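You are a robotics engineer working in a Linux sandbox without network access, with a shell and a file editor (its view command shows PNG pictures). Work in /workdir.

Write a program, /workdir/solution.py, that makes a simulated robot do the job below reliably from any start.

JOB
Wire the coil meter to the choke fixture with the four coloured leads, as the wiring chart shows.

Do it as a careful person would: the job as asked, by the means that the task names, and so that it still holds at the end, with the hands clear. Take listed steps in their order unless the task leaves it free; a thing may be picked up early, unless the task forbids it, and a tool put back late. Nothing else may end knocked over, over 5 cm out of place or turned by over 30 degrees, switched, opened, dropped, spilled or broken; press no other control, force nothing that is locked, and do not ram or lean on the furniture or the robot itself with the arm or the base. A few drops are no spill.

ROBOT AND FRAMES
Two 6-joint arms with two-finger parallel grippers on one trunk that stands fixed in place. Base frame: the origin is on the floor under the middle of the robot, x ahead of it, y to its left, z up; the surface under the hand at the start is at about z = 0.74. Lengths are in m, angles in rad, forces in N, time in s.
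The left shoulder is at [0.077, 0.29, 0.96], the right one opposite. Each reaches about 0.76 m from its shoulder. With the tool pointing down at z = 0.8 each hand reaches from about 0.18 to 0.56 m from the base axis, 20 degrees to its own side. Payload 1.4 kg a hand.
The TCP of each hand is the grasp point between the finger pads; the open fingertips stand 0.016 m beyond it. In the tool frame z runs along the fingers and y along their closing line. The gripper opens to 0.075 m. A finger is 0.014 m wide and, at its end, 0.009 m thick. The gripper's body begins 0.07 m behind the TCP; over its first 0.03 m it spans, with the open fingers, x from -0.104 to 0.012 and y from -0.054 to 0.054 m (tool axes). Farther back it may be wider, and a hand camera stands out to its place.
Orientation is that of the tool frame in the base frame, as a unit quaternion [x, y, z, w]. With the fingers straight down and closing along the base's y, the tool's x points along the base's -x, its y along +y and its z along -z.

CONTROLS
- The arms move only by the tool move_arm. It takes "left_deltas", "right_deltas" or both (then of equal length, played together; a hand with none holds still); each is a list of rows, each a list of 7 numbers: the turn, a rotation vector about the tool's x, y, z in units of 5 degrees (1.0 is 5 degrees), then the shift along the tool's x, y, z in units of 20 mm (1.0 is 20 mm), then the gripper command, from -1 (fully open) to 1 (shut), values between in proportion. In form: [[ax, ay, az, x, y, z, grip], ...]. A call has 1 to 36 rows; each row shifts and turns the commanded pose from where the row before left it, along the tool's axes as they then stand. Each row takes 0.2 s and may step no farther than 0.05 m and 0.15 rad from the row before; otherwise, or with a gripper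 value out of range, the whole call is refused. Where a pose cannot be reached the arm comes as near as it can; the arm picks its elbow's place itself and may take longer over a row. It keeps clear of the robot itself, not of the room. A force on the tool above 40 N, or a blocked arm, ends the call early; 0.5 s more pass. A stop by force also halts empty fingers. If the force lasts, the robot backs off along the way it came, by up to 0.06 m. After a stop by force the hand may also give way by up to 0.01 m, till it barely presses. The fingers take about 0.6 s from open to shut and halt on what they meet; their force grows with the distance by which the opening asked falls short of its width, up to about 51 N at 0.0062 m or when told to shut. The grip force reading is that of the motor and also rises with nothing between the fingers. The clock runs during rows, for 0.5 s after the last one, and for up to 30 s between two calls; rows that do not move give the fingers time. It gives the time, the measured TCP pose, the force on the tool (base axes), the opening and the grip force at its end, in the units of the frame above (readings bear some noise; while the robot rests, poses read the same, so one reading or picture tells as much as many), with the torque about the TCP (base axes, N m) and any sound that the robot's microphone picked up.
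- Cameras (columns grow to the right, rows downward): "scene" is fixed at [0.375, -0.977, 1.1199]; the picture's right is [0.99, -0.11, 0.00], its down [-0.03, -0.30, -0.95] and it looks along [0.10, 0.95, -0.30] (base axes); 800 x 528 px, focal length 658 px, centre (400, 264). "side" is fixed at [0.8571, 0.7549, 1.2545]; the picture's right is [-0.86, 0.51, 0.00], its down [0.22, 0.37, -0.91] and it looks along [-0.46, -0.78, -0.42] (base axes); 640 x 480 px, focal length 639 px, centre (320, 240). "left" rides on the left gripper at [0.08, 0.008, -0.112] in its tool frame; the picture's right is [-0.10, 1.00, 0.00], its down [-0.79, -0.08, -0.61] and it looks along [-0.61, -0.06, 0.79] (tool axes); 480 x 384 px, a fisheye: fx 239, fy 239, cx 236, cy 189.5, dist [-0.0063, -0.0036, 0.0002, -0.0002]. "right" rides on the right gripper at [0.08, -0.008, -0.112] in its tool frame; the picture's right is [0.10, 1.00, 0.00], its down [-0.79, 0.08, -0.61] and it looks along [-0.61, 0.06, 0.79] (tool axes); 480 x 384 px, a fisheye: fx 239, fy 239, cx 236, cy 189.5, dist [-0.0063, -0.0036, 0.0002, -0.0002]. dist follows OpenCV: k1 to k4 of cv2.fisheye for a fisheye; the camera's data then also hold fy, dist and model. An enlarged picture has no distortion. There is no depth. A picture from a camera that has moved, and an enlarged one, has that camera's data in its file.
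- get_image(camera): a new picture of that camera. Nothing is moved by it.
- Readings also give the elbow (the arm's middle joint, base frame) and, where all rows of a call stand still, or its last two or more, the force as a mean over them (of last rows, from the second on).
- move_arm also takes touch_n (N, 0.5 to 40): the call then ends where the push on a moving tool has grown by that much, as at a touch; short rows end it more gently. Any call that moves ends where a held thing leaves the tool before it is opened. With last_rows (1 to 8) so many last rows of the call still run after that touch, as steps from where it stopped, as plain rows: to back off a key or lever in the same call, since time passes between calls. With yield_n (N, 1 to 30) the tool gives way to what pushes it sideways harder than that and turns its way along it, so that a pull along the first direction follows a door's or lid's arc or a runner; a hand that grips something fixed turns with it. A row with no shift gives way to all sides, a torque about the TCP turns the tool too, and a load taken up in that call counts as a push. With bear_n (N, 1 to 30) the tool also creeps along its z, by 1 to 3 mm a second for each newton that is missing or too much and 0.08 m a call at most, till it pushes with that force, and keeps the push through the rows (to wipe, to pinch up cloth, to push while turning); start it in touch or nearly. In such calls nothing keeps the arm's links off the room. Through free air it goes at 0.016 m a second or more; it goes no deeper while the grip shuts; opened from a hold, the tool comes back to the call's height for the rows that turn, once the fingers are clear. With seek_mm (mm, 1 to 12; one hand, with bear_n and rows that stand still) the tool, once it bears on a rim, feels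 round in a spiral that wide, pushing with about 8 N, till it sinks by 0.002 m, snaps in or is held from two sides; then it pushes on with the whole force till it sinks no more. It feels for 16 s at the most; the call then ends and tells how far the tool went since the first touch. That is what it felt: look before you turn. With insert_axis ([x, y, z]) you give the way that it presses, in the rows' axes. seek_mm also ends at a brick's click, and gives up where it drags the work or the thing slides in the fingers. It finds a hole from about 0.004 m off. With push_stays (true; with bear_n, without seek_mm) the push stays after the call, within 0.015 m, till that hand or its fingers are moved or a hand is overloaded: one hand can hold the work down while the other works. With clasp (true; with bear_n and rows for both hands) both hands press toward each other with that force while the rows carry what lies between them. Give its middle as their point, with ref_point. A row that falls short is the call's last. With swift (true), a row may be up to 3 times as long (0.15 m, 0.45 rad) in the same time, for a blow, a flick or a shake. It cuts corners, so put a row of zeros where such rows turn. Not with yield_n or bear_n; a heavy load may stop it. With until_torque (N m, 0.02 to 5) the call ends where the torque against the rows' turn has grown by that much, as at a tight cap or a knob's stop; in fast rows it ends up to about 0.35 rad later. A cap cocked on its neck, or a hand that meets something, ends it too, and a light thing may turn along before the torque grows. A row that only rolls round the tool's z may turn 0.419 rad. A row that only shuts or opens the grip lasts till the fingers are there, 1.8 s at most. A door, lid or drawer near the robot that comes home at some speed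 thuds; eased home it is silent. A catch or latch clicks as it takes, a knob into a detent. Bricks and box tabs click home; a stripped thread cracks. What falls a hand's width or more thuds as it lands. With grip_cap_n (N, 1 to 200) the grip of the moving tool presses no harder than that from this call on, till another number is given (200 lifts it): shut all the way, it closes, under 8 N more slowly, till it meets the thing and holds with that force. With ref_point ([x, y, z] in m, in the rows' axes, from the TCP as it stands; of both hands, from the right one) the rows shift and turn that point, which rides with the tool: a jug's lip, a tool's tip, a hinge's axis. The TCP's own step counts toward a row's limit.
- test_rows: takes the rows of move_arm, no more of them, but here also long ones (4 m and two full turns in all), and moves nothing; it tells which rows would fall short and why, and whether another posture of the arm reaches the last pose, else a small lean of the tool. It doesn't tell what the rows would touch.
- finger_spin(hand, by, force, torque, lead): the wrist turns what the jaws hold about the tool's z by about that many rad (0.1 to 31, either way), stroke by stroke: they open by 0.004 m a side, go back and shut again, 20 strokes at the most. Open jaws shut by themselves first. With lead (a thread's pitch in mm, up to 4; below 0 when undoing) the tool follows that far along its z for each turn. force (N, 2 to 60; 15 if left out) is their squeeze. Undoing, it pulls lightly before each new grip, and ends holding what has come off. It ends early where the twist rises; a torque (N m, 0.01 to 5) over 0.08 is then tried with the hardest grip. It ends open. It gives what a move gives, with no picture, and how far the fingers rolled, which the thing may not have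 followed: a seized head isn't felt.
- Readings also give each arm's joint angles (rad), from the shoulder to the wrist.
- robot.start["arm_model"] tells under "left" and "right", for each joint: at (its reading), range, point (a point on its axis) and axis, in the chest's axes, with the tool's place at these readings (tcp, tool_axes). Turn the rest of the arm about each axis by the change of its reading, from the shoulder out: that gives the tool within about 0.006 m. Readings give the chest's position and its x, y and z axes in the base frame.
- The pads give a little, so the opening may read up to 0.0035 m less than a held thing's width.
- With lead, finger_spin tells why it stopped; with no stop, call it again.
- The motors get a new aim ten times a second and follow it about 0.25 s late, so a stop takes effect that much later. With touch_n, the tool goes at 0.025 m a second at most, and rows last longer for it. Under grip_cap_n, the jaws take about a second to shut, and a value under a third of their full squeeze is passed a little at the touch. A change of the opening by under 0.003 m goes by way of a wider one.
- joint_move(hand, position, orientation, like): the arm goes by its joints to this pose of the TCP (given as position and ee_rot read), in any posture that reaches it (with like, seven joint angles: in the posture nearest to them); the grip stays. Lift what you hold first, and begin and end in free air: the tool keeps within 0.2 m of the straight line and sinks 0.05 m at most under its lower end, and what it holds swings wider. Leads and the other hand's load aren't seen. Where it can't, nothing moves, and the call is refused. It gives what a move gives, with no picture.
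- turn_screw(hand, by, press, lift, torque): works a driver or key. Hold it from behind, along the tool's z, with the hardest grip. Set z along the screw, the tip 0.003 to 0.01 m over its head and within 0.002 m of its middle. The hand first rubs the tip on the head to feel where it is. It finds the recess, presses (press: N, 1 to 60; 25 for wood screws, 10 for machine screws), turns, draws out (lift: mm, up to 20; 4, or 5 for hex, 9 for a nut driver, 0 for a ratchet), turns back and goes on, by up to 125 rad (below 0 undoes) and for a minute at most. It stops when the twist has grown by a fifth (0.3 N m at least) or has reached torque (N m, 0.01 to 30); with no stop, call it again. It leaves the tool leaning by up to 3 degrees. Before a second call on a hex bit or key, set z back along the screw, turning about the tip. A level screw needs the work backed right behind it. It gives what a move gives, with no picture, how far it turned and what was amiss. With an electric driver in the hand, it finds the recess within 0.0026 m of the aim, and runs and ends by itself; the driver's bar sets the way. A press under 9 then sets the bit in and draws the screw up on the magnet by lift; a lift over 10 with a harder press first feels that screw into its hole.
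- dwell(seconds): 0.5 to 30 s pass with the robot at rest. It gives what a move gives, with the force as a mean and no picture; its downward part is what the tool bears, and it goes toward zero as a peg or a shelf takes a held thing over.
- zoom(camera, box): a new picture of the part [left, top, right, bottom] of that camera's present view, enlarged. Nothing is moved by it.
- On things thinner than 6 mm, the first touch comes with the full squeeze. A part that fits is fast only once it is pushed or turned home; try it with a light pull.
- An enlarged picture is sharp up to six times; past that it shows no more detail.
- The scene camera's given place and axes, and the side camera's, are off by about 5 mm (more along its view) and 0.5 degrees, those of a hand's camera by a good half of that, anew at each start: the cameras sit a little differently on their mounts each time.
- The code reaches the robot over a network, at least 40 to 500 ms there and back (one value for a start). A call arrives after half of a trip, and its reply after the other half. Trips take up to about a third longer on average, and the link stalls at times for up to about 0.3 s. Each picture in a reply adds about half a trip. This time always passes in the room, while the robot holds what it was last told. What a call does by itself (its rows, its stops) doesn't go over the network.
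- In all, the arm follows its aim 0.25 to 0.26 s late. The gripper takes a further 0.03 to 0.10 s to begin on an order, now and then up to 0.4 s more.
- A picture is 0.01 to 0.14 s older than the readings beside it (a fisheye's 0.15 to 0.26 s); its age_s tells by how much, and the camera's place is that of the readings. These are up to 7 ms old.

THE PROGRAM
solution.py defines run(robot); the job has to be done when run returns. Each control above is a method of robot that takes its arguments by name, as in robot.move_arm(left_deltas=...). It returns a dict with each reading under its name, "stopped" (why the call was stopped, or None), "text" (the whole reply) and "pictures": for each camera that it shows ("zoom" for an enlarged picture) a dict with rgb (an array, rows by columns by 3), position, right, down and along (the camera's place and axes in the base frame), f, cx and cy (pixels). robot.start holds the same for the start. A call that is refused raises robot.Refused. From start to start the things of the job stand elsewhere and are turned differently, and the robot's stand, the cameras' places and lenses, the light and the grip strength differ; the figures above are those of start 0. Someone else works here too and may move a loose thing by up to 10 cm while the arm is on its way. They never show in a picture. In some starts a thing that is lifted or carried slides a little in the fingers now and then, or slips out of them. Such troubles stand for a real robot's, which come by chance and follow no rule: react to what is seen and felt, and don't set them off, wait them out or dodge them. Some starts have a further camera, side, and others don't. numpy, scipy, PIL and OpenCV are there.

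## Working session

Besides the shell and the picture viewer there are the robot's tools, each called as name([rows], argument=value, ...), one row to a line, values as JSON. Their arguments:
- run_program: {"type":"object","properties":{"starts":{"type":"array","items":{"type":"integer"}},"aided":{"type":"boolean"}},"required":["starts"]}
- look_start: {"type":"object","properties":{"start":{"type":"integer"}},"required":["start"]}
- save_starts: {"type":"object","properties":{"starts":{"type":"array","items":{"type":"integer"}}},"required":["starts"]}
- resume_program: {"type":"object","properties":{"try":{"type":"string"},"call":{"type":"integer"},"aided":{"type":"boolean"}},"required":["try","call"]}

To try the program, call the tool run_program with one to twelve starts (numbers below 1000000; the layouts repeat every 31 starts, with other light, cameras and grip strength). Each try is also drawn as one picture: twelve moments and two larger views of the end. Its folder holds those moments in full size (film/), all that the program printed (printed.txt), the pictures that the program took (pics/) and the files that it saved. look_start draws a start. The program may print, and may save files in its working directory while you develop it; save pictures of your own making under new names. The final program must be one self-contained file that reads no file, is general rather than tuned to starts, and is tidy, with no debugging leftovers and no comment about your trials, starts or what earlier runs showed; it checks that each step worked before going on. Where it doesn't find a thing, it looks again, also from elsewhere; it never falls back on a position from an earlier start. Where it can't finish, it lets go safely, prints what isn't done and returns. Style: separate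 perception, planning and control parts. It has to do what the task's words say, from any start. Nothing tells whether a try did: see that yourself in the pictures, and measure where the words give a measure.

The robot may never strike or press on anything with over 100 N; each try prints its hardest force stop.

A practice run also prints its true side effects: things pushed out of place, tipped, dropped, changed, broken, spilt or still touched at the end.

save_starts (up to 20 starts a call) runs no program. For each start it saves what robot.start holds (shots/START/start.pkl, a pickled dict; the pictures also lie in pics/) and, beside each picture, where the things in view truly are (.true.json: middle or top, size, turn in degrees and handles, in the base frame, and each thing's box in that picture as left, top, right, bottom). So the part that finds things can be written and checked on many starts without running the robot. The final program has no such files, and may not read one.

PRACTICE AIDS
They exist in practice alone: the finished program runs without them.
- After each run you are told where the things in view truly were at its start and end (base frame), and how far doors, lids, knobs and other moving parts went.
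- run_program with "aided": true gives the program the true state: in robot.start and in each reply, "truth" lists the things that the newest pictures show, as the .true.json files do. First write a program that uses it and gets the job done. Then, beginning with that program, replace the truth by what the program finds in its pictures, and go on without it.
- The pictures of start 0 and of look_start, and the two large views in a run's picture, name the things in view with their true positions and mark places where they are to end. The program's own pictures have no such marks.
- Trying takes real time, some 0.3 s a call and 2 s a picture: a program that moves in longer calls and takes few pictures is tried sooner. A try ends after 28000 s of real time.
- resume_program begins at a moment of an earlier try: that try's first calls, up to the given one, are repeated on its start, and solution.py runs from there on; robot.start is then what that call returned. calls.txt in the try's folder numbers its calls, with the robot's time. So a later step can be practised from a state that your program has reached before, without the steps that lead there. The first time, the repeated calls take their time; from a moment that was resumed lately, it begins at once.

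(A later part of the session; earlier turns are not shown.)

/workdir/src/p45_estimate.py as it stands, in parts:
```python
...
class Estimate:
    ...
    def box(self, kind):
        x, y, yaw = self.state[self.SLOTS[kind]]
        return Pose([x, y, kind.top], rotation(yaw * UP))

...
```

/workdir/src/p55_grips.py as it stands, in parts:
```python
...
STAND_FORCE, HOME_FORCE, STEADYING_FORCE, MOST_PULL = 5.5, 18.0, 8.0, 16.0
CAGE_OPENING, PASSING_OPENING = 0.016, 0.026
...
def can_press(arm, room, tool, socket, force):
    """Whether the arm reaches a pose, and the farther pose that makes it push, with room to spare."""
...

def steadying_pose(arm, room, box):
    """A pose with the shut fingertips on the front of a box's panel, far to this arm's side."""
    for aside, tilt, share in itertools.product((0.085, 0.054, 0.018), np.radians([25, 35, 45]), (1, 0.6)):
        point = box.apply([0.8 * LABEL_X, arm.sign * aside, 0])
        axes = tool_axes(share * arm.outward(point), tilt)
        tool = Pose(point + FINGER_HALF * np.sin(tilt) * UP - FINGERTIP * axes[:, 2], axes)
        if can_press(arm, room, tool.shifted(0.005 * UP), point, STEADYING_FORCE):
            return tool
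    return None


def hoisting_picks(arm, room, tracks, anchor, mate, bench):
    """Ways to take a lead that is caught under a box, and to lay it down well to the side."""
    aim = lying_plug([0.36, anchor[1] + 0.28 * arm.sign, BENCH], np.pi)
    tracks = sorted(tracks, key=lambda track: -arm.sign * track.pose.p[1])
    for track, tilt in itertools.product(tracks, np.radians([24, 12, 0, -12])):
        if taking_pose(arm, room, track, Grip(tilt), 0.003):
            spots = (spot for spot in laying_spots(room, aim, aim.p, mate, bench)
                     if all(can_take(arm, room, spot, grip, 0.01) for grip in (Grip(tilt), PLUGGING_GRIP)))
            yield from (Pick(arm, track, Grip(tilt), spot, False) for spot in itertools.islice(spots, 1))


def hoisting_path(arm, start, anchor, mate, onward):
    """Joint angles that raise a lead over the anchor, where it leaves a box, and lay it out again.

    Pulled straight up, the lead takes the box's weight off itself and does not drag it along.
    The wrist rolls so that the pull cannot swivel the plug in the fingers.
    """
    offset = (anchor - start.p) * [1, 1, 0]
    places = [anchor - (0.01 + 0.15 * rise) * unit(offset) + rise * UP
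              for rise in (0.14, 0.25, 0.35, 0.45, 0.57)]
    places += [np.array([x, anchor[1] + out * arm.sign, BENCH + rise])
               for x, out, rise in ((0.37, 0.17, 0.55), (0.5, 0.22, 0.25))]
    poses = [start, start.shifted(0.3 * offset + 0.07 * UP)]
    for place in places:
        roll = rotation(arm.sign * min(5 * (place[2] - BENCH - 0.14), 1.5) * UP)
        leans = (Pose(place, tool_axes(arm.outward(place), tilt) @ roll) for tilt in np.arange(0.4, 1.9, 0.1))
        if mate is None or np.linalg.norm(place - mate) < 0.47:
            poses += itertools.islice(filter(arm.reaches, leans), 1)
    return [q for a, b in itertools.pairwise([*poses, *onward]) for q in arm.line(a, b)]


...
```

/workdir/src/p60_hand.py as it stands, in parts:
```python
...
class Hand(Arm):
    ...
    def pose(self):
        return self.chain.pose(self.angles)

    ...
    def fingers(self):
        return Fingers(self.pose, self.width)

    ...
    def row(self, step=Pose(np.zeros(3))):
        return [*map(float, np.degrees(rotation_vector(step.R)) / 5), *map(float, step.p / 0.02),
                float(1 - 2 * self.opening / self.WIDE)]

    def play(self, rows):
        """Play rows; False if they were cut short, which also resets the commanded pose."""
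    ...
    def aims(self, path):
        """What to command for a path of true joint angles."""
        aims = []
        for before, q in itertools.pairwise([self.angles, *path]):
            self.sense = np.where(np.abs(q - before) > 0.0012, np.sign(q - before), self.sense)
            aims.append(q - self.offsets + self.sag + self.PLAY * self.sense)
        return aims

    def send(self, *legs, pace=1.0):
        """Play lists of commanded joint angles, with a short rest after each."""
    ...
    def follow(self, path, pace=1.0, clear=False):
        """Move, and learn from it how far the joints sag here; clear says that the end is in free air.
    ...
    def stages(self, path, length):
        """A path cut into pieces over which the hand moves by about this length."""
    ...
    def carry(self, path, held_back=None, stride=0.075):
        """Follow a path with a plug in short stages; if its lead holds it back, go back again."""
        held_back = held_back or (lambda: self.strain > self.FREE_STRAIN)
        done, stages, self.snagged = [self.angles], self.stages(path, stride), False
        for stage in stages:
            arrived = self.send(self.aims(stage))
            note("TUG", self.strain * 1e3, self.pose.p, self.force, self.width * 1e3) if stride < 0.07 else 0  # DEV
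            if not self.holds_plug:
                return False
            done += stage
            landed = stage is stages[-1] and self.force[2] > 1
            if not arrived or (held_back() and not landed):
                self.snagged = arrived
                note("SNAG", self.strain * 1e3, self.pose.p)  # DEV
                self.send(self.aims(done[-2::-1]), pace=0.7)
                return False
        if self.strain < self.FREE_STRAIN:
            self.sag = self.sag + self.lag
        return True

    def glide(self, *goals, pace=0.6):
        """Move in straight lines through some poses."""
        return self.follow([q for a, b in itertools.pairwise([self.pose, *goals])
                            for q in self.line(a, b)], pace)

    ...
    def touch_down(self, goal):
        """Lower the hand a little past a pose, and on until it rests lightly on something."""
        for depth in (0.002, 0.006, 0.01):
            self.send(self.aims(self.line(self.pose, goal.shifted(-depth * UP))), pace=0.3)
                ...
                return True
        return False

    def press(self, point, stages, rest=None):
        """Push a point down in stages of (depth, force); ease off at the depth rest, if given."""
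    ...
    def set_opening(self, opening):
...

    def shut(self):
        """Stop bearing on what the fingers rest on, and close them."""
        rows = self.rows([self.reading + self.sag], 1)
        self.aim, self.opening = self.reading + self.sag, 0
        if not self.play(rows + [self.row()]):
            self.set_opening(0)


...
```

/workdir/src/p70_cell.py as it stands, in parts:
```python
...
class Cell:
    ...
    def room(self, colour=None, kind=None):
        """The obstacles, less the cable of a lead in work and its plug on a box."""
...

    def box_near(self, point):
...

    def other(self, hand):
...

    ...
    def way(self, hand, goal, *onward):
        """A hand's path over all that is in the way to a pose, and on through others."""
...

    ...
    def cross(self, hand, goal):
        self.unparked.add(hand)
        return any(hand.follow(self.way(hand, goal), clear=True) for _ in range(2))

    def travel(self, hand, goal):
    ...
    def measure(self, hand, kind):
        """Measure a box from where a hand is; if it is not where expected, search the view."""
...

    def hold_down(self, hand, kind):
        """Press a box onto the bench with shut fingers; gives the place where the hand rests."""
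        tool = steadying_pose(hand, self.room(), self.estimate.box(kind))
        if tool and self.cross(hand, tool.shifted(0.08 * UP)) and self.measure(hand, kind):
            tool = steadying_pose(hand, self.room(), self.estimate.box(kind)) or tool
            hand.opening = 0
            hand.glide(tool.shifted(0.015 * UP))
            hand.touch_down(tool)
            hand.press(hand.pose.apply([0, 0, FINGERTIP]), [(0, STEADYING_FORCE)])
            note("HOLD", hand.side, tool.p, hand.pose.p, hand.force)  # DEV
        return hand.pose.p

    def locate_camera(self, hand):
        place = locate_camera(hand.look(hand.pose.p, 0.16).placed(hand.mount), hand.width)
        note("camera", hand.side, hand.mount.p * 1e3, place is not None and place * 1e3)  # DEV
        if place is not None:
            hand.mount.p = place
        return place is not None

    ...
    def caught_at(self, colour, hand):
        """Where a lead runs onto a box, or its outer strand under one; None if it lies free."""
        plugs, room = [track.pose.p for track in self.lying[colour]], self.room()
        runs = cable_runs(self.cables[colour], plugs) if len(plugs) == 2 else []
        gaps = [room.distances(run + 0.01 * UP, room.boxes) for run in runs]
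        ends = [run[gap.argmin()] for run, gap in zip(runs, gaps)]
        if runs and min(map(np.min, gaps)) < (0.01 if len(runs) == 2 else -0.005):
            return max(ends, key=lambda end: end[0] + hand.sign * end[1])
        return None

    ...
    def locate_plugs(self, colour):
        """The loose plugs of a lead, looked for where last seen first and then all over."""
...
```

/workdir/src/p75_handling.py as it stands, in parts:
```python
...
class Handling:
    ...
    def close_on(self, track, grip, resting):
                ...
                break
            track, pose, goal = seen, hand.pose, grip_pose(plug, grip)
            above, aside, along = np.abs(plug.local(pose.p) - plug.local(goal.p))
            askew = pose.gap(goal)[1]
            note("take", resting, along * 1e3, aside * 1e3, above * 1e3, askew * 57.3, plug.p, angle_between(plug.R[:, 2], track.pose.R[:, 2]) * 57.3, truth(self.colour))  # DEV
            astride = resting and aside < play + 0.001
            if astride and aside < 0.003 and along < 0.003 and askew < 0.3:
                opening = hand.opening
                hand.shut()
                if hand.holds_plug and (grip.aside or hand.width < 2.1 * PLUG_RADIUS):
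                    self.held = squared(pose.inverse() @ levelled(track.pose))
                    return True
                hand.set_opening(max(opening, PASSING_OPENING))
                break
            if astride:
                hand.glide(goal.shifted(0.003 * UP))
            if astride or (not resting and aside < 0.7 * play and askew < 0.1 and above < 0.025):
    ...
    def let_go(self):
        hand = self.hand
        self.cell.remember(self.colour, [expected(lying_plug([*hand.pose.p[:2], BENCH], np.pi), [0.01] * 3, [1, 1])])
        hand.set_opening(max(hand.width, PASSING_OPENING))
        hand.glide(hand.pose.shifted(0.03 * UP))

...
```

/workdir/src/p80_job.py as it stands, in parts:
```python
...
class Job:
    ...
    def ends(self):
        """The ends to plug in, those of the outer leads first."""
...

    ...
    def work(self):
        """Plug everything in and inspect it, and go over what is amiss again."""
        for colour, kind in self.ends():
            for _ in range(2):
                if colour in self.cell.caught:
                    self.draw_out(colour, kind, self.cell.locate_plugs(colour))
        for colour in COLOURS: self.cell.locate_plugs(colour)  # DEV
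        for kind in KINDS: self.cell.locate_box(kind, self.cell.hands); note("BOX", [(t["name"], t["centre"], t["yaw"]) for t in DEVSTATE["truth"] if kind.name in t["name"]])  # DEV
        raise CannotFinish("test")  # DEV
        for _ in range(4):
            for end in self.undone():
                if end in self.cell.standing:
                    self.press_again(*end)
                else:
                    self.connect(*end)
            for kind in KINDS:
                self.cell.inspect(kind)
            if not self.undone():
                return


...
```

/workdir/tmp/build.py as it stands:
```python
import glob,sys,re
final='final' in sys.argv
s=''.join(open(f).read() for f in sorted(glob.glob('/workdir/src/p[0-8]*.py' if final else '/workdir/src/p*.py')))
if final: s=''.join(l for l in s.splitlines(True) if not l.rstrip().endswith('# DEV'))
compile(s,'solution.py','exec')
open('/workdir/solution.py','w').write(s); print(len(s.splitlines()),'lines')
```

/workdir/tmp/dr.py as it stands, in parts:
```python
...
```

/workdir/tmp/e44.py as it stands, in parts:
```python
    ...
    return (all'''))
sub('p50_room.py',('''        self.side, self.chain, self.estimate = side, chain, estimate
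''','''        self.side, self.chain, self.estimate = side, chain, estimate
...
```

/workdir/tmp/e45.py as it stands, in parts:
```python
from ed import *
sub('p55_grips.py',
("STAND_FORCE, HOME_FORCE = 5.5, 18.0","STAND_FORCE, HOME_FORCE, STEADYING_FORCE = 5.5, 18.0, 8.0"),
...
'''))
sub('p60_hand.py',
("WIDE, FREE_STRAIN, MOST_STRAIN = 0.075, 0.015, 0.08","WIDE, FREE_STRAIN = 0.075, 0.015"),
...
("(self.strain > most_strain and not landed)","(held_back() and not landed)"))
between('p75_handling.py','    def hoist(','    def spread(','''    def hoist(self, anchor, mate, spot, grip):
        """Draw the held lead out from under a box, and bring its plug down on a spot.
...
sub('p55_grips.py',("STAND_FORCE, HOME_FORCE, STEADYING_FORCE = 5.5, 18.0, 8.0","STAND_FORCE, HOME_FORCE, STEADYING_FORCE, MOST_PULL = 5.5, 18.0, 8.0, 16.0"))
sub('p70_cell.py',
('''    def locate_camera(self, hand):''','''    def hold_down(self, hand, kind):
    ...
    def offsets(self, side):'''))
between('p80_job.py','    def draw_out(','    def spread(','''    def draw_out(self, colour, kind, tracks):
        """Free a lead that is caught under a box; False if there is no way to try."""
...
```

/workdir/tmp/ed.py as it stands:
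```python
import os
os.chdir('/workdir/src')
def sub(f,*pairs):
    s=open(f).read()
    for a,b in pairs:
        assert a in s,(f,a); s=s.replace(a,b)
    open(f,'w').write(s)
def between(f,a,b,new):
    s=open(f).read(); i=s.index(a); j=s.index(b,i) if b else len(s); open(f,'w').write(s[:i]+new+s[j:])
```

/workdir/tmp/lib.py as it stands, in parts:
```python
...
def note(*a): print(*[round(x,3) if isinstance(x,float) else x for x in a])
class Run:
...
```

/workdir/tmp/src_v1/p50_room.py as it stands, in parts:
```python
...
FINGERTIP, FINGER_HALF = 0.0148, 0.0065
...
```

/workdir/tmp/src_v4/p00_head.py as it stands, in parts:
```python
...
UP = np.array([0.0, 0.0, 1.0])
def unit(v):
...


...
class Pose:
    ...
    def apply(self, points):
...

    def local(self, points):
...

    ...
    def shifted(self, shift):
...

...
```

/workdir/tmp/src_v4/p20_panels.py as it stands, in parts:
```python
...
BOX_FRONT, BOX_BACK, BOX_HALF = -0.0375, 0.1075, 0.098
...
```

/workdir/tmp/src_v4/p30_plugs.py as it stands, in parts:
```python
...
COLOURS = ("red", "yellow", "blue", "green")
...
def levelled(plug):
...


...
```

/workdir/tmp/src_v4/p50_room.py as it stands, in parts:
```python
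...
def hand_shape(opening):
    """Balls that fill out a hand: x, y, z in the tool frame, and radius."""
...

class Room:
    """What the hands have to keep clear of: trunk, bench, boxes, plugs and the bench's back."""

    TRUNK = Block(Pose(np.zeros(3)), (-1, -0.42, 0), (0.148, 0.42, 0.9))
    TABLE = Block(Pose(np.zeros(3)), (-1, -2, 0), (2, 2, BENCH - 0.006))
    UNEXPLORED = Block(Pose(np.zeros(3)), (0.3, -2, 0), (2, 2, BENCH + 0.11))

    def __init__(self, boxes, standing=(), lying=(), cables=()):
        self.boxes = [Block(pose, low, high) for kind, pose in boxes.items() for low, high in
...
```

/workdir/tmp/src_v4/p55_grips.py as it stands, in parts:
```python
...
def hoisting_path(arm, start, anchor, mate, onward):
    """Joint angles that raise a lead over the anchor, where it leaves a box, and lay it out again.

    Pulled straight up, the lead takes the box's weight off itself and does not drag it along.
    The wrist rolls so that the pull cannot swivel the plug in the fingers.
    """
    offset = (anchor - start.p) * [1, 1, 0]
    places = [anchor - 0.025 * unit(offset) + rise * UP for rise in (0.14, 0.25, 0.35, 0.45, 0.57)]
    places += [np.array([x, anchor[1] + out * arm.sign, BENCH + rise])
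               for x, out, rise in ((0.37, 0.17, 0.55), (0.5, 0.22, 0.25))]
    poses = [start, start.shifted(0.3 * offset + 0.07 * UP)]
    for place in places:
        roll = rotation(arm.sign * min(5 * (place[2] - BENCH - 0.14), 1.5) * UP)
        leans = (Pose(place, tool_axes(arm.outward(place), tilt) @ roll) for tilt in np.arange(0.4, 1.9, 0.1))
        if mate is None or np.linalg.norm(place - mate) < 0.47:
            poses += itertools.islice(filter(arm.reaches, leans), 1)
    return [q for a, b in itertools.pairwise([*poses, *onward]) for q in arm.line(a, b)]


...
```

```bash
cd /workdir/tmp; cat > e46.py <<'E'
from ed import *
sub('p55_grips.py',
('''    tracks = sorted(tracks, key=lambda track: -arm.sign * track.pose.p[1])
''','''    tracks = sorted(tracks, key=lambda track: abs(levelled(track.pose).local(anchor)[1]))
'''),
('''    places = [anchor - (0.01 + 0.15 * rise) * unit(offset) + rise * UP
              for rise in (0.14, 0.25, 0.35, 0.45, 0.57)]
''','''    places = [anchor - 0.025 * unit(offset) + rise * UP for rise in (0.14, 0.25, 0.35, 0.45, 0.57)]
'''),
('''def steadying_pose(arm, room, box):
    """A pose with the shut fingertips on the front of a box's panel, far to this arm's side."""
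''','''def steadying_pose(arm, room, box, other):
    """A pose with the shut fingertips on a box's front, far to this arm's side and clear of the other hand."""
'''),
('''        if can_press(arm, room, tool.shifted(0.005 * UP), point, STEADYING_FORCE):
''','''        if can_press(arm, room, tool.shifted(0.005 * UP), point, STEADYING_FORCE) and hands_apart(tool, other) > 0.045:
'''))
sub('p50_room.py',('''class Room:''','''def hands_apart(tool, other):
    """The gap between two hands."""
    balls = hand_shape(0.03)
    gaps = np.linalg.norm(tool.apply(balls[:, :3])[:, None] - other.apply(balls[:, :3]), axis=2)
    return float(np.min(gaps - balls[:, 3] - balls[:, 3:]))


class Room:'''))
sub('p60_hand.py',
('''                self.send(self.aims(done[-2::-1]), pace=0.7)
                return False
''','''                for back in self.stages(done[-2::-1], 0.1):
                    if not self.send(self.aims(back)) or self.force[2] > 6:
                        break
                return False
'''),
('''    def shut(self):
        """Stop bearing on what the fingers rest on, and close them."""
        rows = self.rows([self.reading + self.sag], 1)
        self.aim, self.opening = self.reading + self.sag, 0
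        if not self.play(rows + [self.row()]):
            self.set_opening(0)
''','''    def ease(self, opening):
        """Stop bearing on what the hand rests on, and then move the fingers."""
        rows = self.rows([self.reading + self.sag], 1)
        self.aim, self.opening = self.reading + self.sag, opening
        if not self.play(rows + [self.row()]):
            self.set_opening(opening)
'''))
sub('p75_handling.py',("hand.shut()","hand.ease(0)"),
("        hand.set_opening(max(hand.width, PASSING_OPENING))\n","        hand.ease(max(hand.width, PASSING_OPENING))\n"))
between('p70_cell.py','    def hold_down(','    def locate_camera(','''    def hold_down(self, hand, kind):
        """Press a box onto the bench with shut fingers; gives the place where the hand rests."""
        def steadying():
            return steadying_pose(hand, self.room(), self.estimate.box(kind), self.other(hand).pose)

        tool = steadying()
        if tool and self.cross(hand, tool.shifted(0.08 * UP)) and self.measure(hand, kind):
            tool, hand.opening = steadying() or tool, 0
            hand.glide(tool.shifted(0.015 * UP))
            hand.touch_down(tool)
            hand.press(hand.pose.apply([0, 0, FINGERTIP]), [(0, STEADYING_FORCE)])
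            note("HOLD", hand.side, tool.p, hand.pose.p, hand.force, hands_apart(tool, self.other(hand).pose))  # DEV
        return hand.pose.p

''')
sub('p70_cell.py',
('''        return any(hand.follow(self.way(hand, goal), clear=True) for _ in range(2))
''','''        if hand.follow(self.way(hand, goal), clear=True):
            return True
        if "other arm" in hand.reply["text"]:
            hand.glide(hand.pose.shifted([0, 0.06 * hand.sign, 0.03]))
        return hand.follow(self.way(hand, goal), clear=True)
'''),
('''"""Where a lead runs onto a box, or its outer strand under one; None if it lies free."""''',
 '''"""Where a lead runs under or onto a box, nearest to its outer front corner; None if it lies free."""'''),
('''            return max(ends, key=lambda end: end[0] + hand.sign * end[1])
''','''            corner = self.estimate.box(self.box_near(ends[0])).apply([BOX_FRONT, hand.sign * BOX_HALF, 0])
            return min(ends, key=lambda end: np.linalg.norm(end - corner))
'''))
E
python e46.py; python build.py; python - <<'E'
from lib import *
R=Run('023_start24')
print(hands_apart(R.tool(170),R.tool(173).shifted(-0.08*UP)), hands_apart(R.tool(170),R.tool(173)))
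for s,a,b in (('14',40,43),('14',88,91),('24',34,37),('24',72,75),('20',33,36),('5',33,36)):
    R=Run('023_start'+s); a=max(k for k in R.rec if k<=a+1); b=min(k for k in R.rec if k>a)
    print(s,a,b,R.rec[a]['side'],R.rec[b]['side'],hands_apart(R.tool(a),R.tool(b).shifted(-0.08*UP)))
E
```

```text
2324 lines
-0.016181289772243684 0.028293391745377414
14 41 44 right left 0.14542059673664554
14 88 91 left right 0.0916545256476933
24 34 37 right left 0.19083030856775868
24 72 75 right left 0.08766308896393299
20 33 36 right left 0.15191881549915173
5 33 36 right left 0.14325385827990292
```

```bash
cd /workdir/tmp; python - <<'E'
from ed import *
sub('p80_job.py',("        for colour in COLOURS: self.cell.locate_plugs(colour)  # DEV\n",""))
E
python build.py
```

```text
2323 lines
```

run_program(starts=[1,14,20,24,4,18,5], aided=true)

```text
start 1: the program ran to its end; ended at 126 s after 76 calls; force stops 0; side effects: none; picture: runs/024_start1/film.png
truly, at the start (base frame, m): red lead middle [0.541, -0.327, 0.743]; red plug middle [0.385, -0.308, 0.746], turned -77.0 degrees; red plug middle [0.396, -0.351, 0.746], turned -77.0 degrees; yellow lead middle [0.566, 0.347, 0.743]; yellow plug middle [0.425, 0.413, 0.746], turned -101.0 degrees; yellow plug middle [0.417, 0.37, 0.746], turned -101.0 degrees; blue lead middle [0.551, 0.16, 0.743]; blue plug middle [0.429, 0.255, 0.746], turned -120.0 degrees; blue plug middle [0.408, 0.216, 0.746], turned -120.0 degrees; green lead middle [0.456, -0.467, 0.743]; green plug middle [0.305, -0.439, 0.746], turned -92.0 degrees; green plug middle [0.303, -0.483, 0.746], turned -92.0 degrees; coil meter middle [0.487, 0.065, 0.794], turned -90.0 degrees; choke fixture middle [0.429, -0.162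, 0.771], turned -96.0 degrees
truly, at the end (base frame, m): red lead middle [0.541, -0.327, 0.743]; red plug middle [0.385, -0.308, 0.746], turned -77.0 degrees; red plug middle [0.396, -0.351, 0.746], turned -77.0 degrees; yellow lead middle [0.559, 0.348, 0.743]; yellow plug middle [0.405, 0.384, 0.746], turned -88.0 degrees; yellow plug middle [0.416, 0.369, 0.746], turned -101.0 degrees; blue lead middle [0.487, 0.362, 0.765]; blue plug middle [0.475, 0.19, 0.747], turned 163.0 degrees; blue plug middle [0.35, 0.445, 0.752], turned -74.0 degrees; green lead middle [0.456, -0.467, 0.743]; green plug middle [0.305, -0.439, 0.746], turned -92.0 degrees; green plug middle [0.303, -0.483, 0.746], turned -92.0 degrees; choke fixture middle [0.429, -0.162, 0.771], turned -96.0 degrees
Stopped early: test
Not done: the yellow lead is not home in socket B of the meter.
Not done: the yellow lead is not home in socket 1 of the fixture.
Not done: the green lead is not home in socket 5 of the fixture.
Not done: the green lead is not home in socket E of the meter.
Not done: the blue lead is not home in socket D of the meter.
Not done: the blue lead is not home in socket 4 of the fixture.
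Not done: the red lead is not home in socket 2 of the fixture.
Not done: the red lead is not home in socket A of the meter.
cpu 14

start 14: the program ran to its end; ended at 255 s after 130 calls; force stops 0; side effects: none; picture: runs/024_start14/film.png
truly, at the start (base frame, m): red lead middle [0.434, -0.193, 0.743]; red plug middle [0.283, -0.219, 0.746], turned -72.0 degrees; red plug middle [0.296, -0.261, 0.746], turned -72.0 degrees; yellow lead middle [0.571, 0.536, 0.743]; yellow plug middle [0.419, 0.509, 0.746], turned -72.0 degrees; yellow plug middle [0.433, 0.467, 0.746], turned -72.0 degrees; blue lead middle [0.49, 0.163, 0.743]; blue plug middle [0.373, 0.265, 0.746], turned -123.0 degrees; blue plug middle [0.349, 0.227, 0.746], turned -123.0 degrees; green lead middle [0.458, -0.287, 0.743]; green plug middle [0.313, -0.338, 0.746], turned -62.0 degrees; green plug middle [0.333, -0.377, 0.746], turned -62.0 degrees; coil meter middle [0.488, 0.115, 0.795], turned -90.0 degrees; choke fixture middle [0.535, -0.106, 0.772], turned -91.0 degrees
truly, at the end (base frame, m): red lead middle [0.495, -0.343, 0.75]; red plug middle [0.449, -0.168, 0.752], turned -6.0 degrees; red plug middle [0.329, -0.48, 0.747], turned -91.0 degrees; yellow lead middle [0.571, 0.536, 0.743]; yellow plug middle [0.419, 0.509, 0.746], turned -72.0 degrees; yellow plug middle [0.433, 0.467, 0.747], turned -71.0 degrees; blue lead middle [0.455, 0.341, 0.753]; blue plug middle [0.487, 0.24, 0.749], turned -53.0 degrees; blue plug middle [0.362, 0.419, 0.748], turned 97.0 degrees; green lead middle [0.458, -0.287, 0.743]; green plug middle [0.313, -0.338, 0.747], turned -62.0 degrees; green plug middle [0.333, -0.377, 0.746], turned -62.0 degrees
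Stopped early: test
Not done: the yellow lead is not home in socket B of the meter.
Not done: the yellow lead is not home in socket 1 of the fixture.
Not done: the green lead is not home in socket 5 of the fixture.
Not done: the green lead is not home in socket E of the meter.
Not done: the red lead is not home in socket 2 of the fixture.
Not done: the red lead is not home in socket A of the meter.
Not done: the blue lead is not home in socket D of the meter.
Not done: the blue lead is not home in socket 4 of the fixture.
cpu 17

start 20: the program ran to its end; ended at 270 s after 144 calls; force stops 0; side effects: none; picture: runs/024_start20/film.png
truly, at the start (base frame, m): red lead middle [0.419, -0.263, 0.743]; red plug middle [0.285, -0.339, 0.746], turned -52.0 degrees; red plug middle [0.313, -0.374, 0.746], turned -52.0 degrees; yellow lead middle [0.543, 0.386, 0.743]; yellow plug middle [0.389, 0.393, 0.746], turned -84.0 degrees; yellow plug middle [0.393, 0.349, 0.746], turned -84.0 degrees; blue lead middle [0.47, 0.172, 0.743]; blue plug middle [0.326, 0.228, 0.746], turned -103.0 degrees; blue plug middle [0.316, 0.185, 0.746], turned -103.0 degrees; green lead middle [0.477, -0.453, 0.743]; green plug middle [0.324, -0.437, 0.746], turned -88.0 degrees; green plug middle [0.326, -0.481, 0.746], turned -88.0 degrees; choke fixture middle [0.415, -0.165, 0.772], turned -94.0 degrees; coil meter middle [0.488, 0.065, 0.794], turned -90.0 degrees
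truly, at the end (base frame, m): red lead middle [0.448, -0.452, 0.754]; red plug middle [0.341, -0.538, 0.747], turned -74.0 degrees; red plug middle [0.301, -0.389, 0.747], turned -114.0 degrees; yellow lead middle [0.543, 0.386, 0.743]; yellow plug middle [0.389, 0.393, 0.746], turned -84.0 degrees; yellow plug middle [0.393, 0.349, 0.746], turned -84.0 degrees; blue lead middle [0.457, 0.307, 0.75]; blue plug middle [0.49, 0.195, 0.749], turned -49.0 degrees; blue plug middle [0.358, 0.412, 0.747], turned 106.0 degrees; green lead middle [0.477, -0.454, 0.743]; green plug middle [0.324, -0.437, 0.746], turned -90.0 degrees; green plug middle [0.326, -0.481, 0.747], turned -88.0 degrees; choke fixture middle [0.411, -0.167, 0.771], turned -97.0 degrees
Stopped early: test
Not done: the yellow lead is not home in socket B of the meter.
Not done: the yellow lead is not home in socket 1 of the fixture.
Not done: the green lead is not home in socket 5 of the fixture.
Not done: the green lead is not home in socket E of the meter.
Not done: the red lead is not home in socket 2 of the fixture.
Not done: the red lead is not home in socket A of the meter.
Not done: the blue lead is not home in socket D of the meter.
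Not done: the blue lead is not home in socket 4 of the fixture.
cpu 18

start 24: the program ran to its end; ended at 334 s after 178 calls; force stops 0; side effects: none; picture: runs/024_start24/film.png
truly, at the start (base frame, m): red lead middle [0.48, -0.052, 0.743]; red plug middle [0.326, -0.047, 0.746], turned -84.0 degrees; red plug middle [0.331, -0.09, 0.746], turned -84.0 degrees; yellow lead middle [0.596, 0.418, 0.743]; yellow plug middle [0.491, 0.531, 0.746], turned -129.0 degrees; yellow plug middle [0.464, 0.497, 0.746], turned -129.0 degrees; blue lead middle [0.479, 0.301, 0.769]; blue plug middle [0.349, 0.353, 0.746], turned -104.0 degrees; blue plug middle [0.338, 0.311, 0.746], turned -104.0 degrees; green lead middle [0.464, -0.113, 0.743]; green plug middle [0.325, -0.18, 0.746], turned -56.0 degrees; green plug middle [0.35, -0.216, 0.746], turned -56.0 degrees; choke fixture middle [0.544, -0.023, 0.773], turned -100.0 degrees; coil meter middle [0.538, 0.215, 0.794], turned -90.0 degrees
truly, at the end (base frame, m): red lead middle [0.502, -0.34, 0.754]; red plug middle [0.455, -0.175, 0.747], turned -137.0 degrees; red plug middle [0.383, -0.298, 0.747], turned -65.0 degrees; yellow lead middle [0.596, 0.418, 0.743]; yellow plug middle [0.491, 0.531, 0.746], turned -129.0 degrees; yellow plug middle [0.464, 0.497, 0.747], turned -129.0 degrees; blue lead middle [0.479, 0.413, 0.756]; blue plug middle [0.443, 0.309, 0.747], turned 136.0 degrees; blue plug middle [0.335, 0.466, 0.75], turned -110.0 degrees; green lead middle [0.535, -0.327, 0.755]; green plug middle [0.362, -0.373, 0.747], turned -104.0 degrees; green plug middle [0.453, -0.194, 0.747], turned 56.0 degrees
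Stopped early: test
Not done: the yellow lead is not home in socket B of the meter.
Not done: the yellow lead is not home in socket 1 of the fixture.
Not done: the green lead is not home in socket 5 of the fixture.
Not done: the green lead is not home in socket E of the meter.
Not done: the blue lead is not home in socket D of the meter.
Not done: the blue lead is not home in socket 4 of the fixture.
Not done: the red lead is not home in socket 2 of the fixture.
Not done: the red lead is not home in socket A of the meter.
cpu 19

start 4: the program ran to its end; ended at 147 s after 79 calls; force stops 1, the hardest at 40 N; side effects: none; picture: runs/024_start4/film.png
truly, at the start (base frame, m): red lead middle [0.477, -0.286, 0.743]; red plug middle [0.328, -0.325, 0.746], turned -67.0 degrees; red plug middle [0.346, -0.366, 0.746], turned -67.0 degrees; yellow lead middle [0.489, 0.323, 0.743]; yellow plug middle [0.346, 0.381, 0.746], turned -104.0 degrees; yellow plug middle [0.336, 0.338, 0.746], turned -104.0 degrees; blue lead middle [0.524, 0.211, 0.743]; blue plug middle [0.379, 0.182, 0.746], turned -84.0 degrees; blue plug middle [0.384, 0.138, 0.746], turned -84.0 degrees; green lead middle [0.563, -0.447, 0.743]; green plug middle [0.413, -0.477, 0.746], turned -70.0 degrees; green plug middle [0.427, -0.518, 0.746], turned -70.0 degrees; choke fixture middle [0.512, -0.173, 0.772], turned -115.0 degrees; coil meter middle [0.537, 0.065, 0.794], turned -90.0 degrees
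truly, at the end (base frame, m): red lead middle [0.554, -0.439, 0.752]; red plug middle [0.381, -0.428, 0.747], turned -114.0 degrees; red plug middle [0.44, -0.451, 0.747], turned -102.0 degrees; yellow lead middle [0.489, 0.323, 0.743]; yellow plug middle [0.346, 0.381, 0.746], turned -104.0 degrees; yellow plug middle [0.336, 0.338, 0.746], turned -104.0 degrees; blue lead middle [0.524, 0.211, 0.743]; blue plug middle [0.379, 0.182, 0.746], turned -84.0 degrees; blue plug middle [0.384, 0.138, 0.746], turned -84.0 degrees; green lead middle [0.562, -0.446, 0.743]; green plug middle [0.411, -0.478, 0.747], turned -72.0 degrees; green plug middle [0.427, -0.518, 0.747], turned -70.0 degrees
Stopped early: test
Not done: the green lead is not home in socket 5 of the fixture.
Not done: the green lead is not home in socket E of the meter.
Not done: the yellow lead is not home in socket B of the meter.
Not done: the yellow lead is not home in socket 1 of the fixture.
Not done: the red lead is not home in socket 2 of the fixture.
Not done: the red lead is not home in socket A of the meter.
Not done: the blue lead is not home in socket D of the meter.
Not done: the blue lead is not home in socket 4 of the fixture.
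cpu 15

start 18: the program ran to its end; ended at 152 s after 77 calls; force stops 0; side effects: none; picture: runs/024_start18/film.png
truly, at the start (base frame, m): red lead middle [0.431, -0.35, 0.743]; red plug middle [0.278, -0.331, 0.746], turned -89.0 degrees; red plug middle [0.279, -0.375, 0.746], turned -89.0 degrees; yellow lead middle [0.457, 0.415, 0.743]; yellow plug middle [0.306, 0.383, 0.746], turned -70.0 degrees; yellow plug middle [0.321, 0.342, 0.746], turned -70.0 degrees; blue lead middle [0.555, 0.183, 0.743]; blue plug middle [0.433, 0.277, 0.746], turned -120.0 degrees; blue plug middle [0.411, 0.24, 0.746], turned -120.0 degrees; green lead middle [0.416, -0.523, 0.743]; green plug middle [0.296, -0.426, 0.746], turned -121.0 degrees; green plug middle [0.274, -0.464, 0.746], turned -121.0 degrees; choke fixture middle [0.471, -0.163, 0.771], turned -103.0 degrees; coil meter middle [0.487, 0.065, 0.794], turned -90.0 degrees
truly, at the end (base frame, m): red lead middle [0.431, -0.35, 0.743]; red plug middle [0.278, -0.331, 0.746], turned -89.0 degrees; red plug middle [0.279, -0.375, 0.746], turned -89.0 degrees; yellow lead middle [0.436, 0.424, 0.743]; yellow plug middle [0.28, 0.372, 0.747], turned -63.0 degrees; yellow plug middle [0.32, 0.341, 0.747], turned -71.0 degrees; blue lead middle [0.435, 0.307, 0.752]; blue plug middle [0.339, 0.136, 0.747], turned 144.0 degrees; blue plug middle [0.338, 0.449, 0.747], turned -97.0 degrees; green lead middle [0.416, -0.523, 0.743]; green plug middle [0.296, -0.426, 0.746], turned -121.0 degrees; green plug middle [0.274, -0.464, 0.746], turned -121.0 degrees
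Stopped early: test
Not done: the yellow lead is not home in socket B of the meter.
Not done: the yellow lead is not home in socket 1 of the fixture.
Not done: the green lead is not home in socket 5 of the fixture.
Not done: the green lead is not home in socket E of the meter.
Not done: the red lead is not home in socket 2 of the fixture.
Not done: the red lead is not home in socket A of the meter.
Not done: the blue lead is not home in socket D of the meter.
Not done: the blue lead is not home in socket 4 of the fixture.
cpu 13

start 5: the program ran to its end; ended at 145 s after 77 calls; force stops 0; side effects: none; picture: runs/024_start5/film.png
truly, at the start (base frame, m): red lead middle [0.484, -0.253, 0.743]; red plug middle [0.331, -0.233, 0.746], turned -90.0 degrees; red plug middle [0.331, -0.277, 0.746], turned -90.0 degrees; yellow lead middle [0.496, 0.419, 0.743]; yellow plug middle [0.346, 0.455, 0.746], turned -95.0 degrees; yellow plug middle [0.342, 0.411, 0.746], turned -95.0 degrees; blue lead middle [0.488, 0.25, 0.743]; blue plug middle [0.339, 0.233, 0.746], turned -85.0 degrees; blue plug middle [0.343, 0.189, 0.746], turned -85.0 degrees; green lead middle [0.492, -0.372, 0.743]; green plug middle [0.344, -0.329, 0.746], turned -98.0 degrees; green plug middle [0.338, -0.372, 0.746], turned -98.0 degrees; choke fixture middle [0.492, -0.121, 0.772], turned -104.0 degrees; coil meter middle [0.537, 0.115, 0.794], turned -90.0 degrees
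truly, at the end (base frame, m): red lead middle [0.498, -0.512, 0.749]; red plug middle [0.361, -0.5, 0.746], turned -93.0 degrees; red plug middle [0.451, -0.364, 0.747], turned -175.0 degrees; yellow lead middle [0.496, 0.419, 0.743]; yellow plug middle [0.346, 0.455, 0.746], turned -95.0 degrees; yellow plug middle [0.342, 0.411, 0.746], turned -95.0 degrees; blue lead middle [0.488, 0.25, 0.743]; blue plug middle [0.339, 0.233, 0.746], turned -85.0 degrees; blue plug middle [0.343, 0.189, 0.746], turned -85.0 degrees; green lead middle [0.491, -0.373, 0.743]; green plug middle [0.344, -0.329, 0.747], turned -102.0 degrees; green plug middle [0.338, -0.372, 0.747], turned -98.0 degrees
Stopped early: test
Not done: the yellow lead is not home in socket B of the meter.
Not done: the yellow lead is not home in socket 1 of the fixture.
Not done: the green lead is not home in socket 5 of the fixture.
Not done: the green lead is not home in socket E of the meter.
Not done: the red lead is not home in socket 2 of the fixture.
Not done: the red lead is not home in socket A of the meter.
Not done: the blue lead is not home in socket D of the meter.
Not done: the blue lead is not home in socket 4 of the fixture.
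cpu 12
```

```bash
cd /workdir/tmp; python dr.py 024_start{1,14,20,24,4,18,5} | sed 's/ F-\?[0-3] h[0-3] |//g'
```

```text
== 024_start1
#24 37s caught {'blue': array([0.5  , 0.164, 0.74 ])}
#28 44s DRAW blue [0.500 0.164 0.740]
#28 44s PICK blue left [0.410 0.213 0.745] (0.419 False 0.000) False ([0.337 0.433 0.746] -165.0) (([0.429 0.255 0.746] -120.0 90) ([0.408 0.216 0.746
#40 63s HOLD right [0.423 -0.032 0.804] [0.422 -0.033 0.802] [-0.5 0.9 7.9] 0.093
    z0.80 z0.83 F-6 h0 | z0.88 F-9 h0 | z0.93 F-10 h0 | z0.99 F-10 h0 | z1.04 F-15 h0 | z1.11 F-7 h1 | z1.19 z1.23 z1.30 z1.30 F-5 h1 | z1.29 z1.29 z1.25 z1.19 z1.14 z1.09 z1.03 z0.98 z0.92 z0.87 z0.83 z0.79 z0.78 F3 h1
#73 118s BOX ((coil meter (0.486 0.066 0.794) -89.0))
#75 121s BOX ((choke fixture (0.429 -0.162 0.771) -96.0))
== 024_start14
#24 45s caught {'blue': array([0.428, 0.18 , 0.74 ]), 'red': array([ 0.5  , -0.204,  0.74 ])}
#27 49s DRAW red [0.500 -0.204 0.740]
#27 49s PICK red right [0.308 -0.263 0.746] (0.419 False 0.000) False ([0.338 -0.484 0.746] 180.0) (([0.283 -0.219 0.746] -72.0 90) ([0.296 -0.261 0.7
#34 60s DRAW red [0.500 -0.204 0.740]
#34 60s PICK red right [0.308 -0.263 0.745] (0.209 False 0.000) False ([0.338 -0.484 0.746] 180.0) (([0.283 -0.219 0.746] -72.0 90) ([0.296 -0.261 0.7
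#47 86s HOLD left [0.487 -0.017 0.790] [0.488 -0.013 0.789] [-2.2 0.7 8.2] 0.147
    z0.79 z0.83 z0.86 z0.89 z0.94 z0.99 F-8 h0 | z1.05 F-7 h0 | z1.10 F-6 h0 | z1.15 F-7 h1 | z1.19 F-8 h0 | z1.25 F-10 h0 | z1.25 F-5 h0 | z1.25 F-6 h0 | z1.24 F-7 h0 | z1.23 z1.20 z1.15 z1.09 z1.04 z0.98 z0.93 z0.89 z0.83 z0.78 z0.76 F-0 h0
#83 158s DRAW blue [0.428 0.180 0.740]
#83 158s PICK blue left [0.360 0.226 0.745] (0.419 False 0.000) False ([0.353 0.446 0.746] 165.0) (([0.373 0.265 0.746] -123.0 90) ([0.349 0.227 0.747
#95 182s HOLD right [0.438 0.025 0.804] [0.437 0.025 0.803] [-0.4 0.7 10.1] 0.077
    z0.80 F-10 h0 | z0.84 F-12 h0 | z0.89 F-10 h0 | z0.94 F-12 h0 | z1.00 F-11 h0 | z1.06 F-13 h4 | z1.10 F-15 h5 | z1.14 F-15 h5 | z1.22 F-6 h5 | z1.24 F-15 h6 | z1.24 F-10 h6 | z1.23 F-11 h6 | z1.22 F-6 h6 | z1.20 F-0 h6 | z1.15 F0 h6 | z1.10 F1 h6 | z1.05 F-1 h6 | z0.99 F-1 h6 | z0.94 F0 h6 | z0.88 F0 h6 | z0.83 F0 h6 | z0.78 F0 h6 | z0.77 F1 h6
#127 244s BOX ((coil meter (0.494 0.119 0.794) -94.0))
#129 248s BOX ((choke fixture (0.535 -0.106 0.772) -91.0))
== 024_start20
#24 43s caught {'blue': array([0.424, 0.164, 0.74 ]), 'red': array([ 0.396, -0.264,  0.74 ])}
#27 46s DRAW red [0.396 -0.264 0.740]
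#27 46s PICK red right [0.298 -0.343 0.745] (0.419 False 0.000) False ([0.352 -0.538 0.746] -165.0) (([0.285 -0.339 0.746] -52.0 90) ([0.313 -0.374 0.
#39 70s HOLD left [0.374 -0.070 0.790] [0.371 -0.068 0.789] [-0.2 -0.1 10.7] 0.128
    z0.80 z0.84 z0.86 F-4 h0 | z0.92 F-8 h0 | z0.98 F-10 h0 | z1.05 z1.11 z1.17 z1.23 z1.28 z1.30 z1.30 z1.29 z1.25 z1.19 z1.14 z1.09 z1.03 z0.98 z0.93 z0.88 z0.83 z0.78 z0.76 F0 h0
#74 138s DRAW blue [0.424 0.164 0.740]
#74 138s PICK blue left [0.324 0.190 0.745] (0.419 False 0.000) False ([0.337 0.422 0.746] -165.0) (([0.326 0.228 0.746] -103.0 90) ([0.316 0.185 0.74
#86 160s HOLD right [0.438 -0.016 0.804] [0.438 -0.019 0.803] [0.4 0.2 9.3] 0.098
    z0.80 F-1 LOST
#96 177s DRAW blue [0.424 0.164 0.740]
#96 177s PICK blue left [0.326 0.189 0.746] (0.419 False 0.000) False ([0.337 0.422 0.746] -165.0) (([0.326 0.228 0.746] -103.0 90) ([0.316 0.185 0.74
#108 199s HOLD right [0.441 -0.019 0.804] [0.440 -0.021 0.803] [-0.7 -0.2 7.8] 0.100
    z0.80 z0.84 F-8 h0 | z0.88 F-10 h0 | z0.93 F-11 h1 | z1.01 z1.04 F-7 h1 | z1.09 F-12 h2 | z1.14 F-12 h2 | z1.20 F-11 h3 | z1.24 F-11 h4 | z1.24 F-8 h5 | z1.24 F-9 h5 | z1.23 F-9 h7 | z1.21 F-4 h7 | z1.19 F-0 h7 | z1.14 F-2 h7 | z1.08 F2 h7 | z1.02 F-1 h7 | z0.97 F1 h7 | z0.93 F-0 h7 | z0.87 F-0 h7 | z0.82 F1 h7 | z0.79 F0 h7 | z0.78 F2 h7
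#141 260s BOX ((coil meter (0.499 0.071 0.794) -97.0))
#143 264s BOX ((choke fixture (0.411 -0.167 0.771) -97.0))
== 024_start24
#24 44s caught {'blue': array([0.48 , 0.224, 0.74 ]), 'red': array([ 0.46, -0.08,  0.74]), 'green': array([ 0.46 , -0.088,  0.74 ])}
#28 47s DRAW green [0.460 -0.088 0.740]
#28 47s PICK green right [0.321 -0.178 0.746] (0.419 False 0.000) False ([0.360 -0.370 0.746] 180.0) (([0.325 -0.180 0.746] -56.0 90) ([0.350 -0.216 0
#40 69s HOLD left [0.497 0.075 0.790] [0.495 0.075 0.789] [-1.1 0.5 8.7] 0.167
    z0.80 z0.84 z0.87 z0.90 F-6 h0 | z0.94 F-11 h0 | z1.01 F-10 h0 | z1.07 F-5 h1 | z1.13 z1.21 z1.27 z1.30 z1.29 z1.29 z1.26 z1.20 z1.15 z1.10 z1.04 z0.99 z0.93 z0.88 z0.83 z0.78 z0.77 F0 h2
#75 136s DRAW blue [0.480 0.224 0.740]
#75 136s PICK blue left [0.335 0.313 0.746] (0.419 False 0.000) False ([0.330 0.470 0.746] 180.0) (([0.349 0.353 0.746] -104.0 90) ([0.338 0.311 0.746
#89 161s HOLD right [0.474 0.124 0.804] [0.475 0.125 0.800] [0.3 1.6 9.0] 0.096
    z0.79 z0.84 z0.86 z0.91 z0.96 z1.02 z1.08 z1.14 z1.19 z1.24 z1.30 z1.30 z1.29 z1.29 z1.24 z1.19 z1.14 z1.09 z1.03 z0.98 z0.92 z0.87 z0.82 z0.78 z0.76 F-0 h0
#125 230s DRAW red [0.460 -0.080 0.740]
#125 230s PICK red right [0.253 -0.093 0.743] (-0.209 False 0.000) False ([0.360 -0.310 0.746] 180.0) (([0.283 -0.049 0.747] -64.0 90) ([0.254 -0.094 
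#138 253s HOLD left [0.503 0.067 0.790] [0.500 0.068 0.789] [0.7 0.0 8.5] 0.101
    z0.79 z0.82 z0.85 z0.87 z0.92 F-5 h0 | z0.97 F-8 h0 | z1.02 F-9 h0 | z1.08 F-8 h1 | z1.17 z1.21 z1.28 F-4 h0 | z1.30 z1.30 z1.29 z1.26 z1.21 z1.15 z1.10 z1.05 z1.00 z0.94 z0.88 z0.83 z0.78 z0.77 F4 h0
#175 325s BOX ((coil meter (0.538 0.215 0.794) -90.0))
#177 329s BOX ((choke fixture (0.546 -0.024 0.771) -99.0))
== 024_start4
#24 42s caught {'red': array([ 0.468, -0.272,  0.74 ])}
#27 45s DRAW red [0.468 -0.272 0.740]
#27 45s PICK red right [0.324 -0.333 0.746] (0.419 False 0.000) False ([0.356 -0.447 0.746] 180.0) (([0.328 -0.325 0.746] -67.0 90) ([0.346 -0.366 0.7
#40 68s HOLD left [0.489 -0.073 0.790] [0.488 -0.075 0.789] [-0.7 0.1 8.1] 0.166
    z0.80 z0.84 z0.87 z0.90 F-6 h0 | z0.96 F-8 h0 | z1.01 F-11 h0 | z1.07 F-12 h5 | z1.12 F-13 h12 | z1.17 F-8 h18 | z1.28 F2 h4 | z1.30 F1 h4 | z1.30 F0 h4 | z1.29 F2 h4 | z1.26 F0 h4 | z1.21 F-1 h4 | z1.15 F0 h4 | z1.10 F-1 h4 | z1.05 F-1 h4 | z0.99 F-3 h4 | z0.93 F1 h4 | z0.88 F-1 h4 | z0.83 F1 h4 | z0.78 F0 h4 | z0.77 F1 h4
#76 137s BOX ((coil meter (0.537 0.065 0.794) -90.0))
#78 140s BOX ((choke fixture (0.484 -0.173 0.771) -130.0))
== 024_start18
#24 45s caught {'blue': array([0.552, 0.156, 0.74 ])}
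#28 52s DRAW blue [0.552 0.156 0.740]
#28 52s PICK blue left [0.425 0.234 0.745] (0.419 False 0.000) False ([0.347 0.443 0.746] 180.0) (([0.433 0.277 0.746] -120.0 90) ([0.411 0.240 0.746]
#40 76s HOLD right [0.438 -0.027 0.804] [0.438 -0.028 0.802] [-2.1 -0.5 9.9] 0.111
    z0.80 z0.84 z0.86 z0.90 F-7 h0 | z0.98 z1.04 z1.10 z1.16 z1.22 F4 h0 | z1.28 z1.30 z1.30 z1.29 z1.29 z1.25 z1.20 z1.14 z1.09 z1.03 z0.98 z0.93 z0.87 z0.83 z0.79 z0.77 F1 h0
#74 142s BOX ((coil meter (0.488 0.065 0.794) -90.0))
#76 145s BOX ((choke fixture (0.471 -0.163 0.771) -103.0))
== 024_start5
#24 42s caught {'red': array([ 0.528, -0.22 ,  0.74 ])}
#27 45s DRAW red [0.528 -0.220 0.740]
#27 45s PICK red right [0.340 -0.229 0.745] (0.419 False 0.000) False ([0.367 -0.495 0.746] -165.0) (([0.331 -0.233 0.746] -90.0 90) ([0.331 -0.277 0.
#39 67s HOLD left [0.456 -0.011 0.790] [0.456 -0.011 0.788] [0.3 -0.2 8.0] 0.105
    z0.79 z0.83 z0.86 z0.89 z0.94 F-8 h0 | z1.01 z1.07 z1.13 z1.19 F4 h0 | z1.25 z1.30 z1.30 z1.29 z1.29 z1.26 z1.21 z1.16 z1.10 z1.04 z1.00 z0.93 z0.88 z0.83 z0.78 z0.77 F1 h1
#74 136s BOX ((coil meter (0.537 0.115 0.794) -90.0))
#76 139s BOX ((choke fixture (0.495 -0.119 0.771) -102.0))
```

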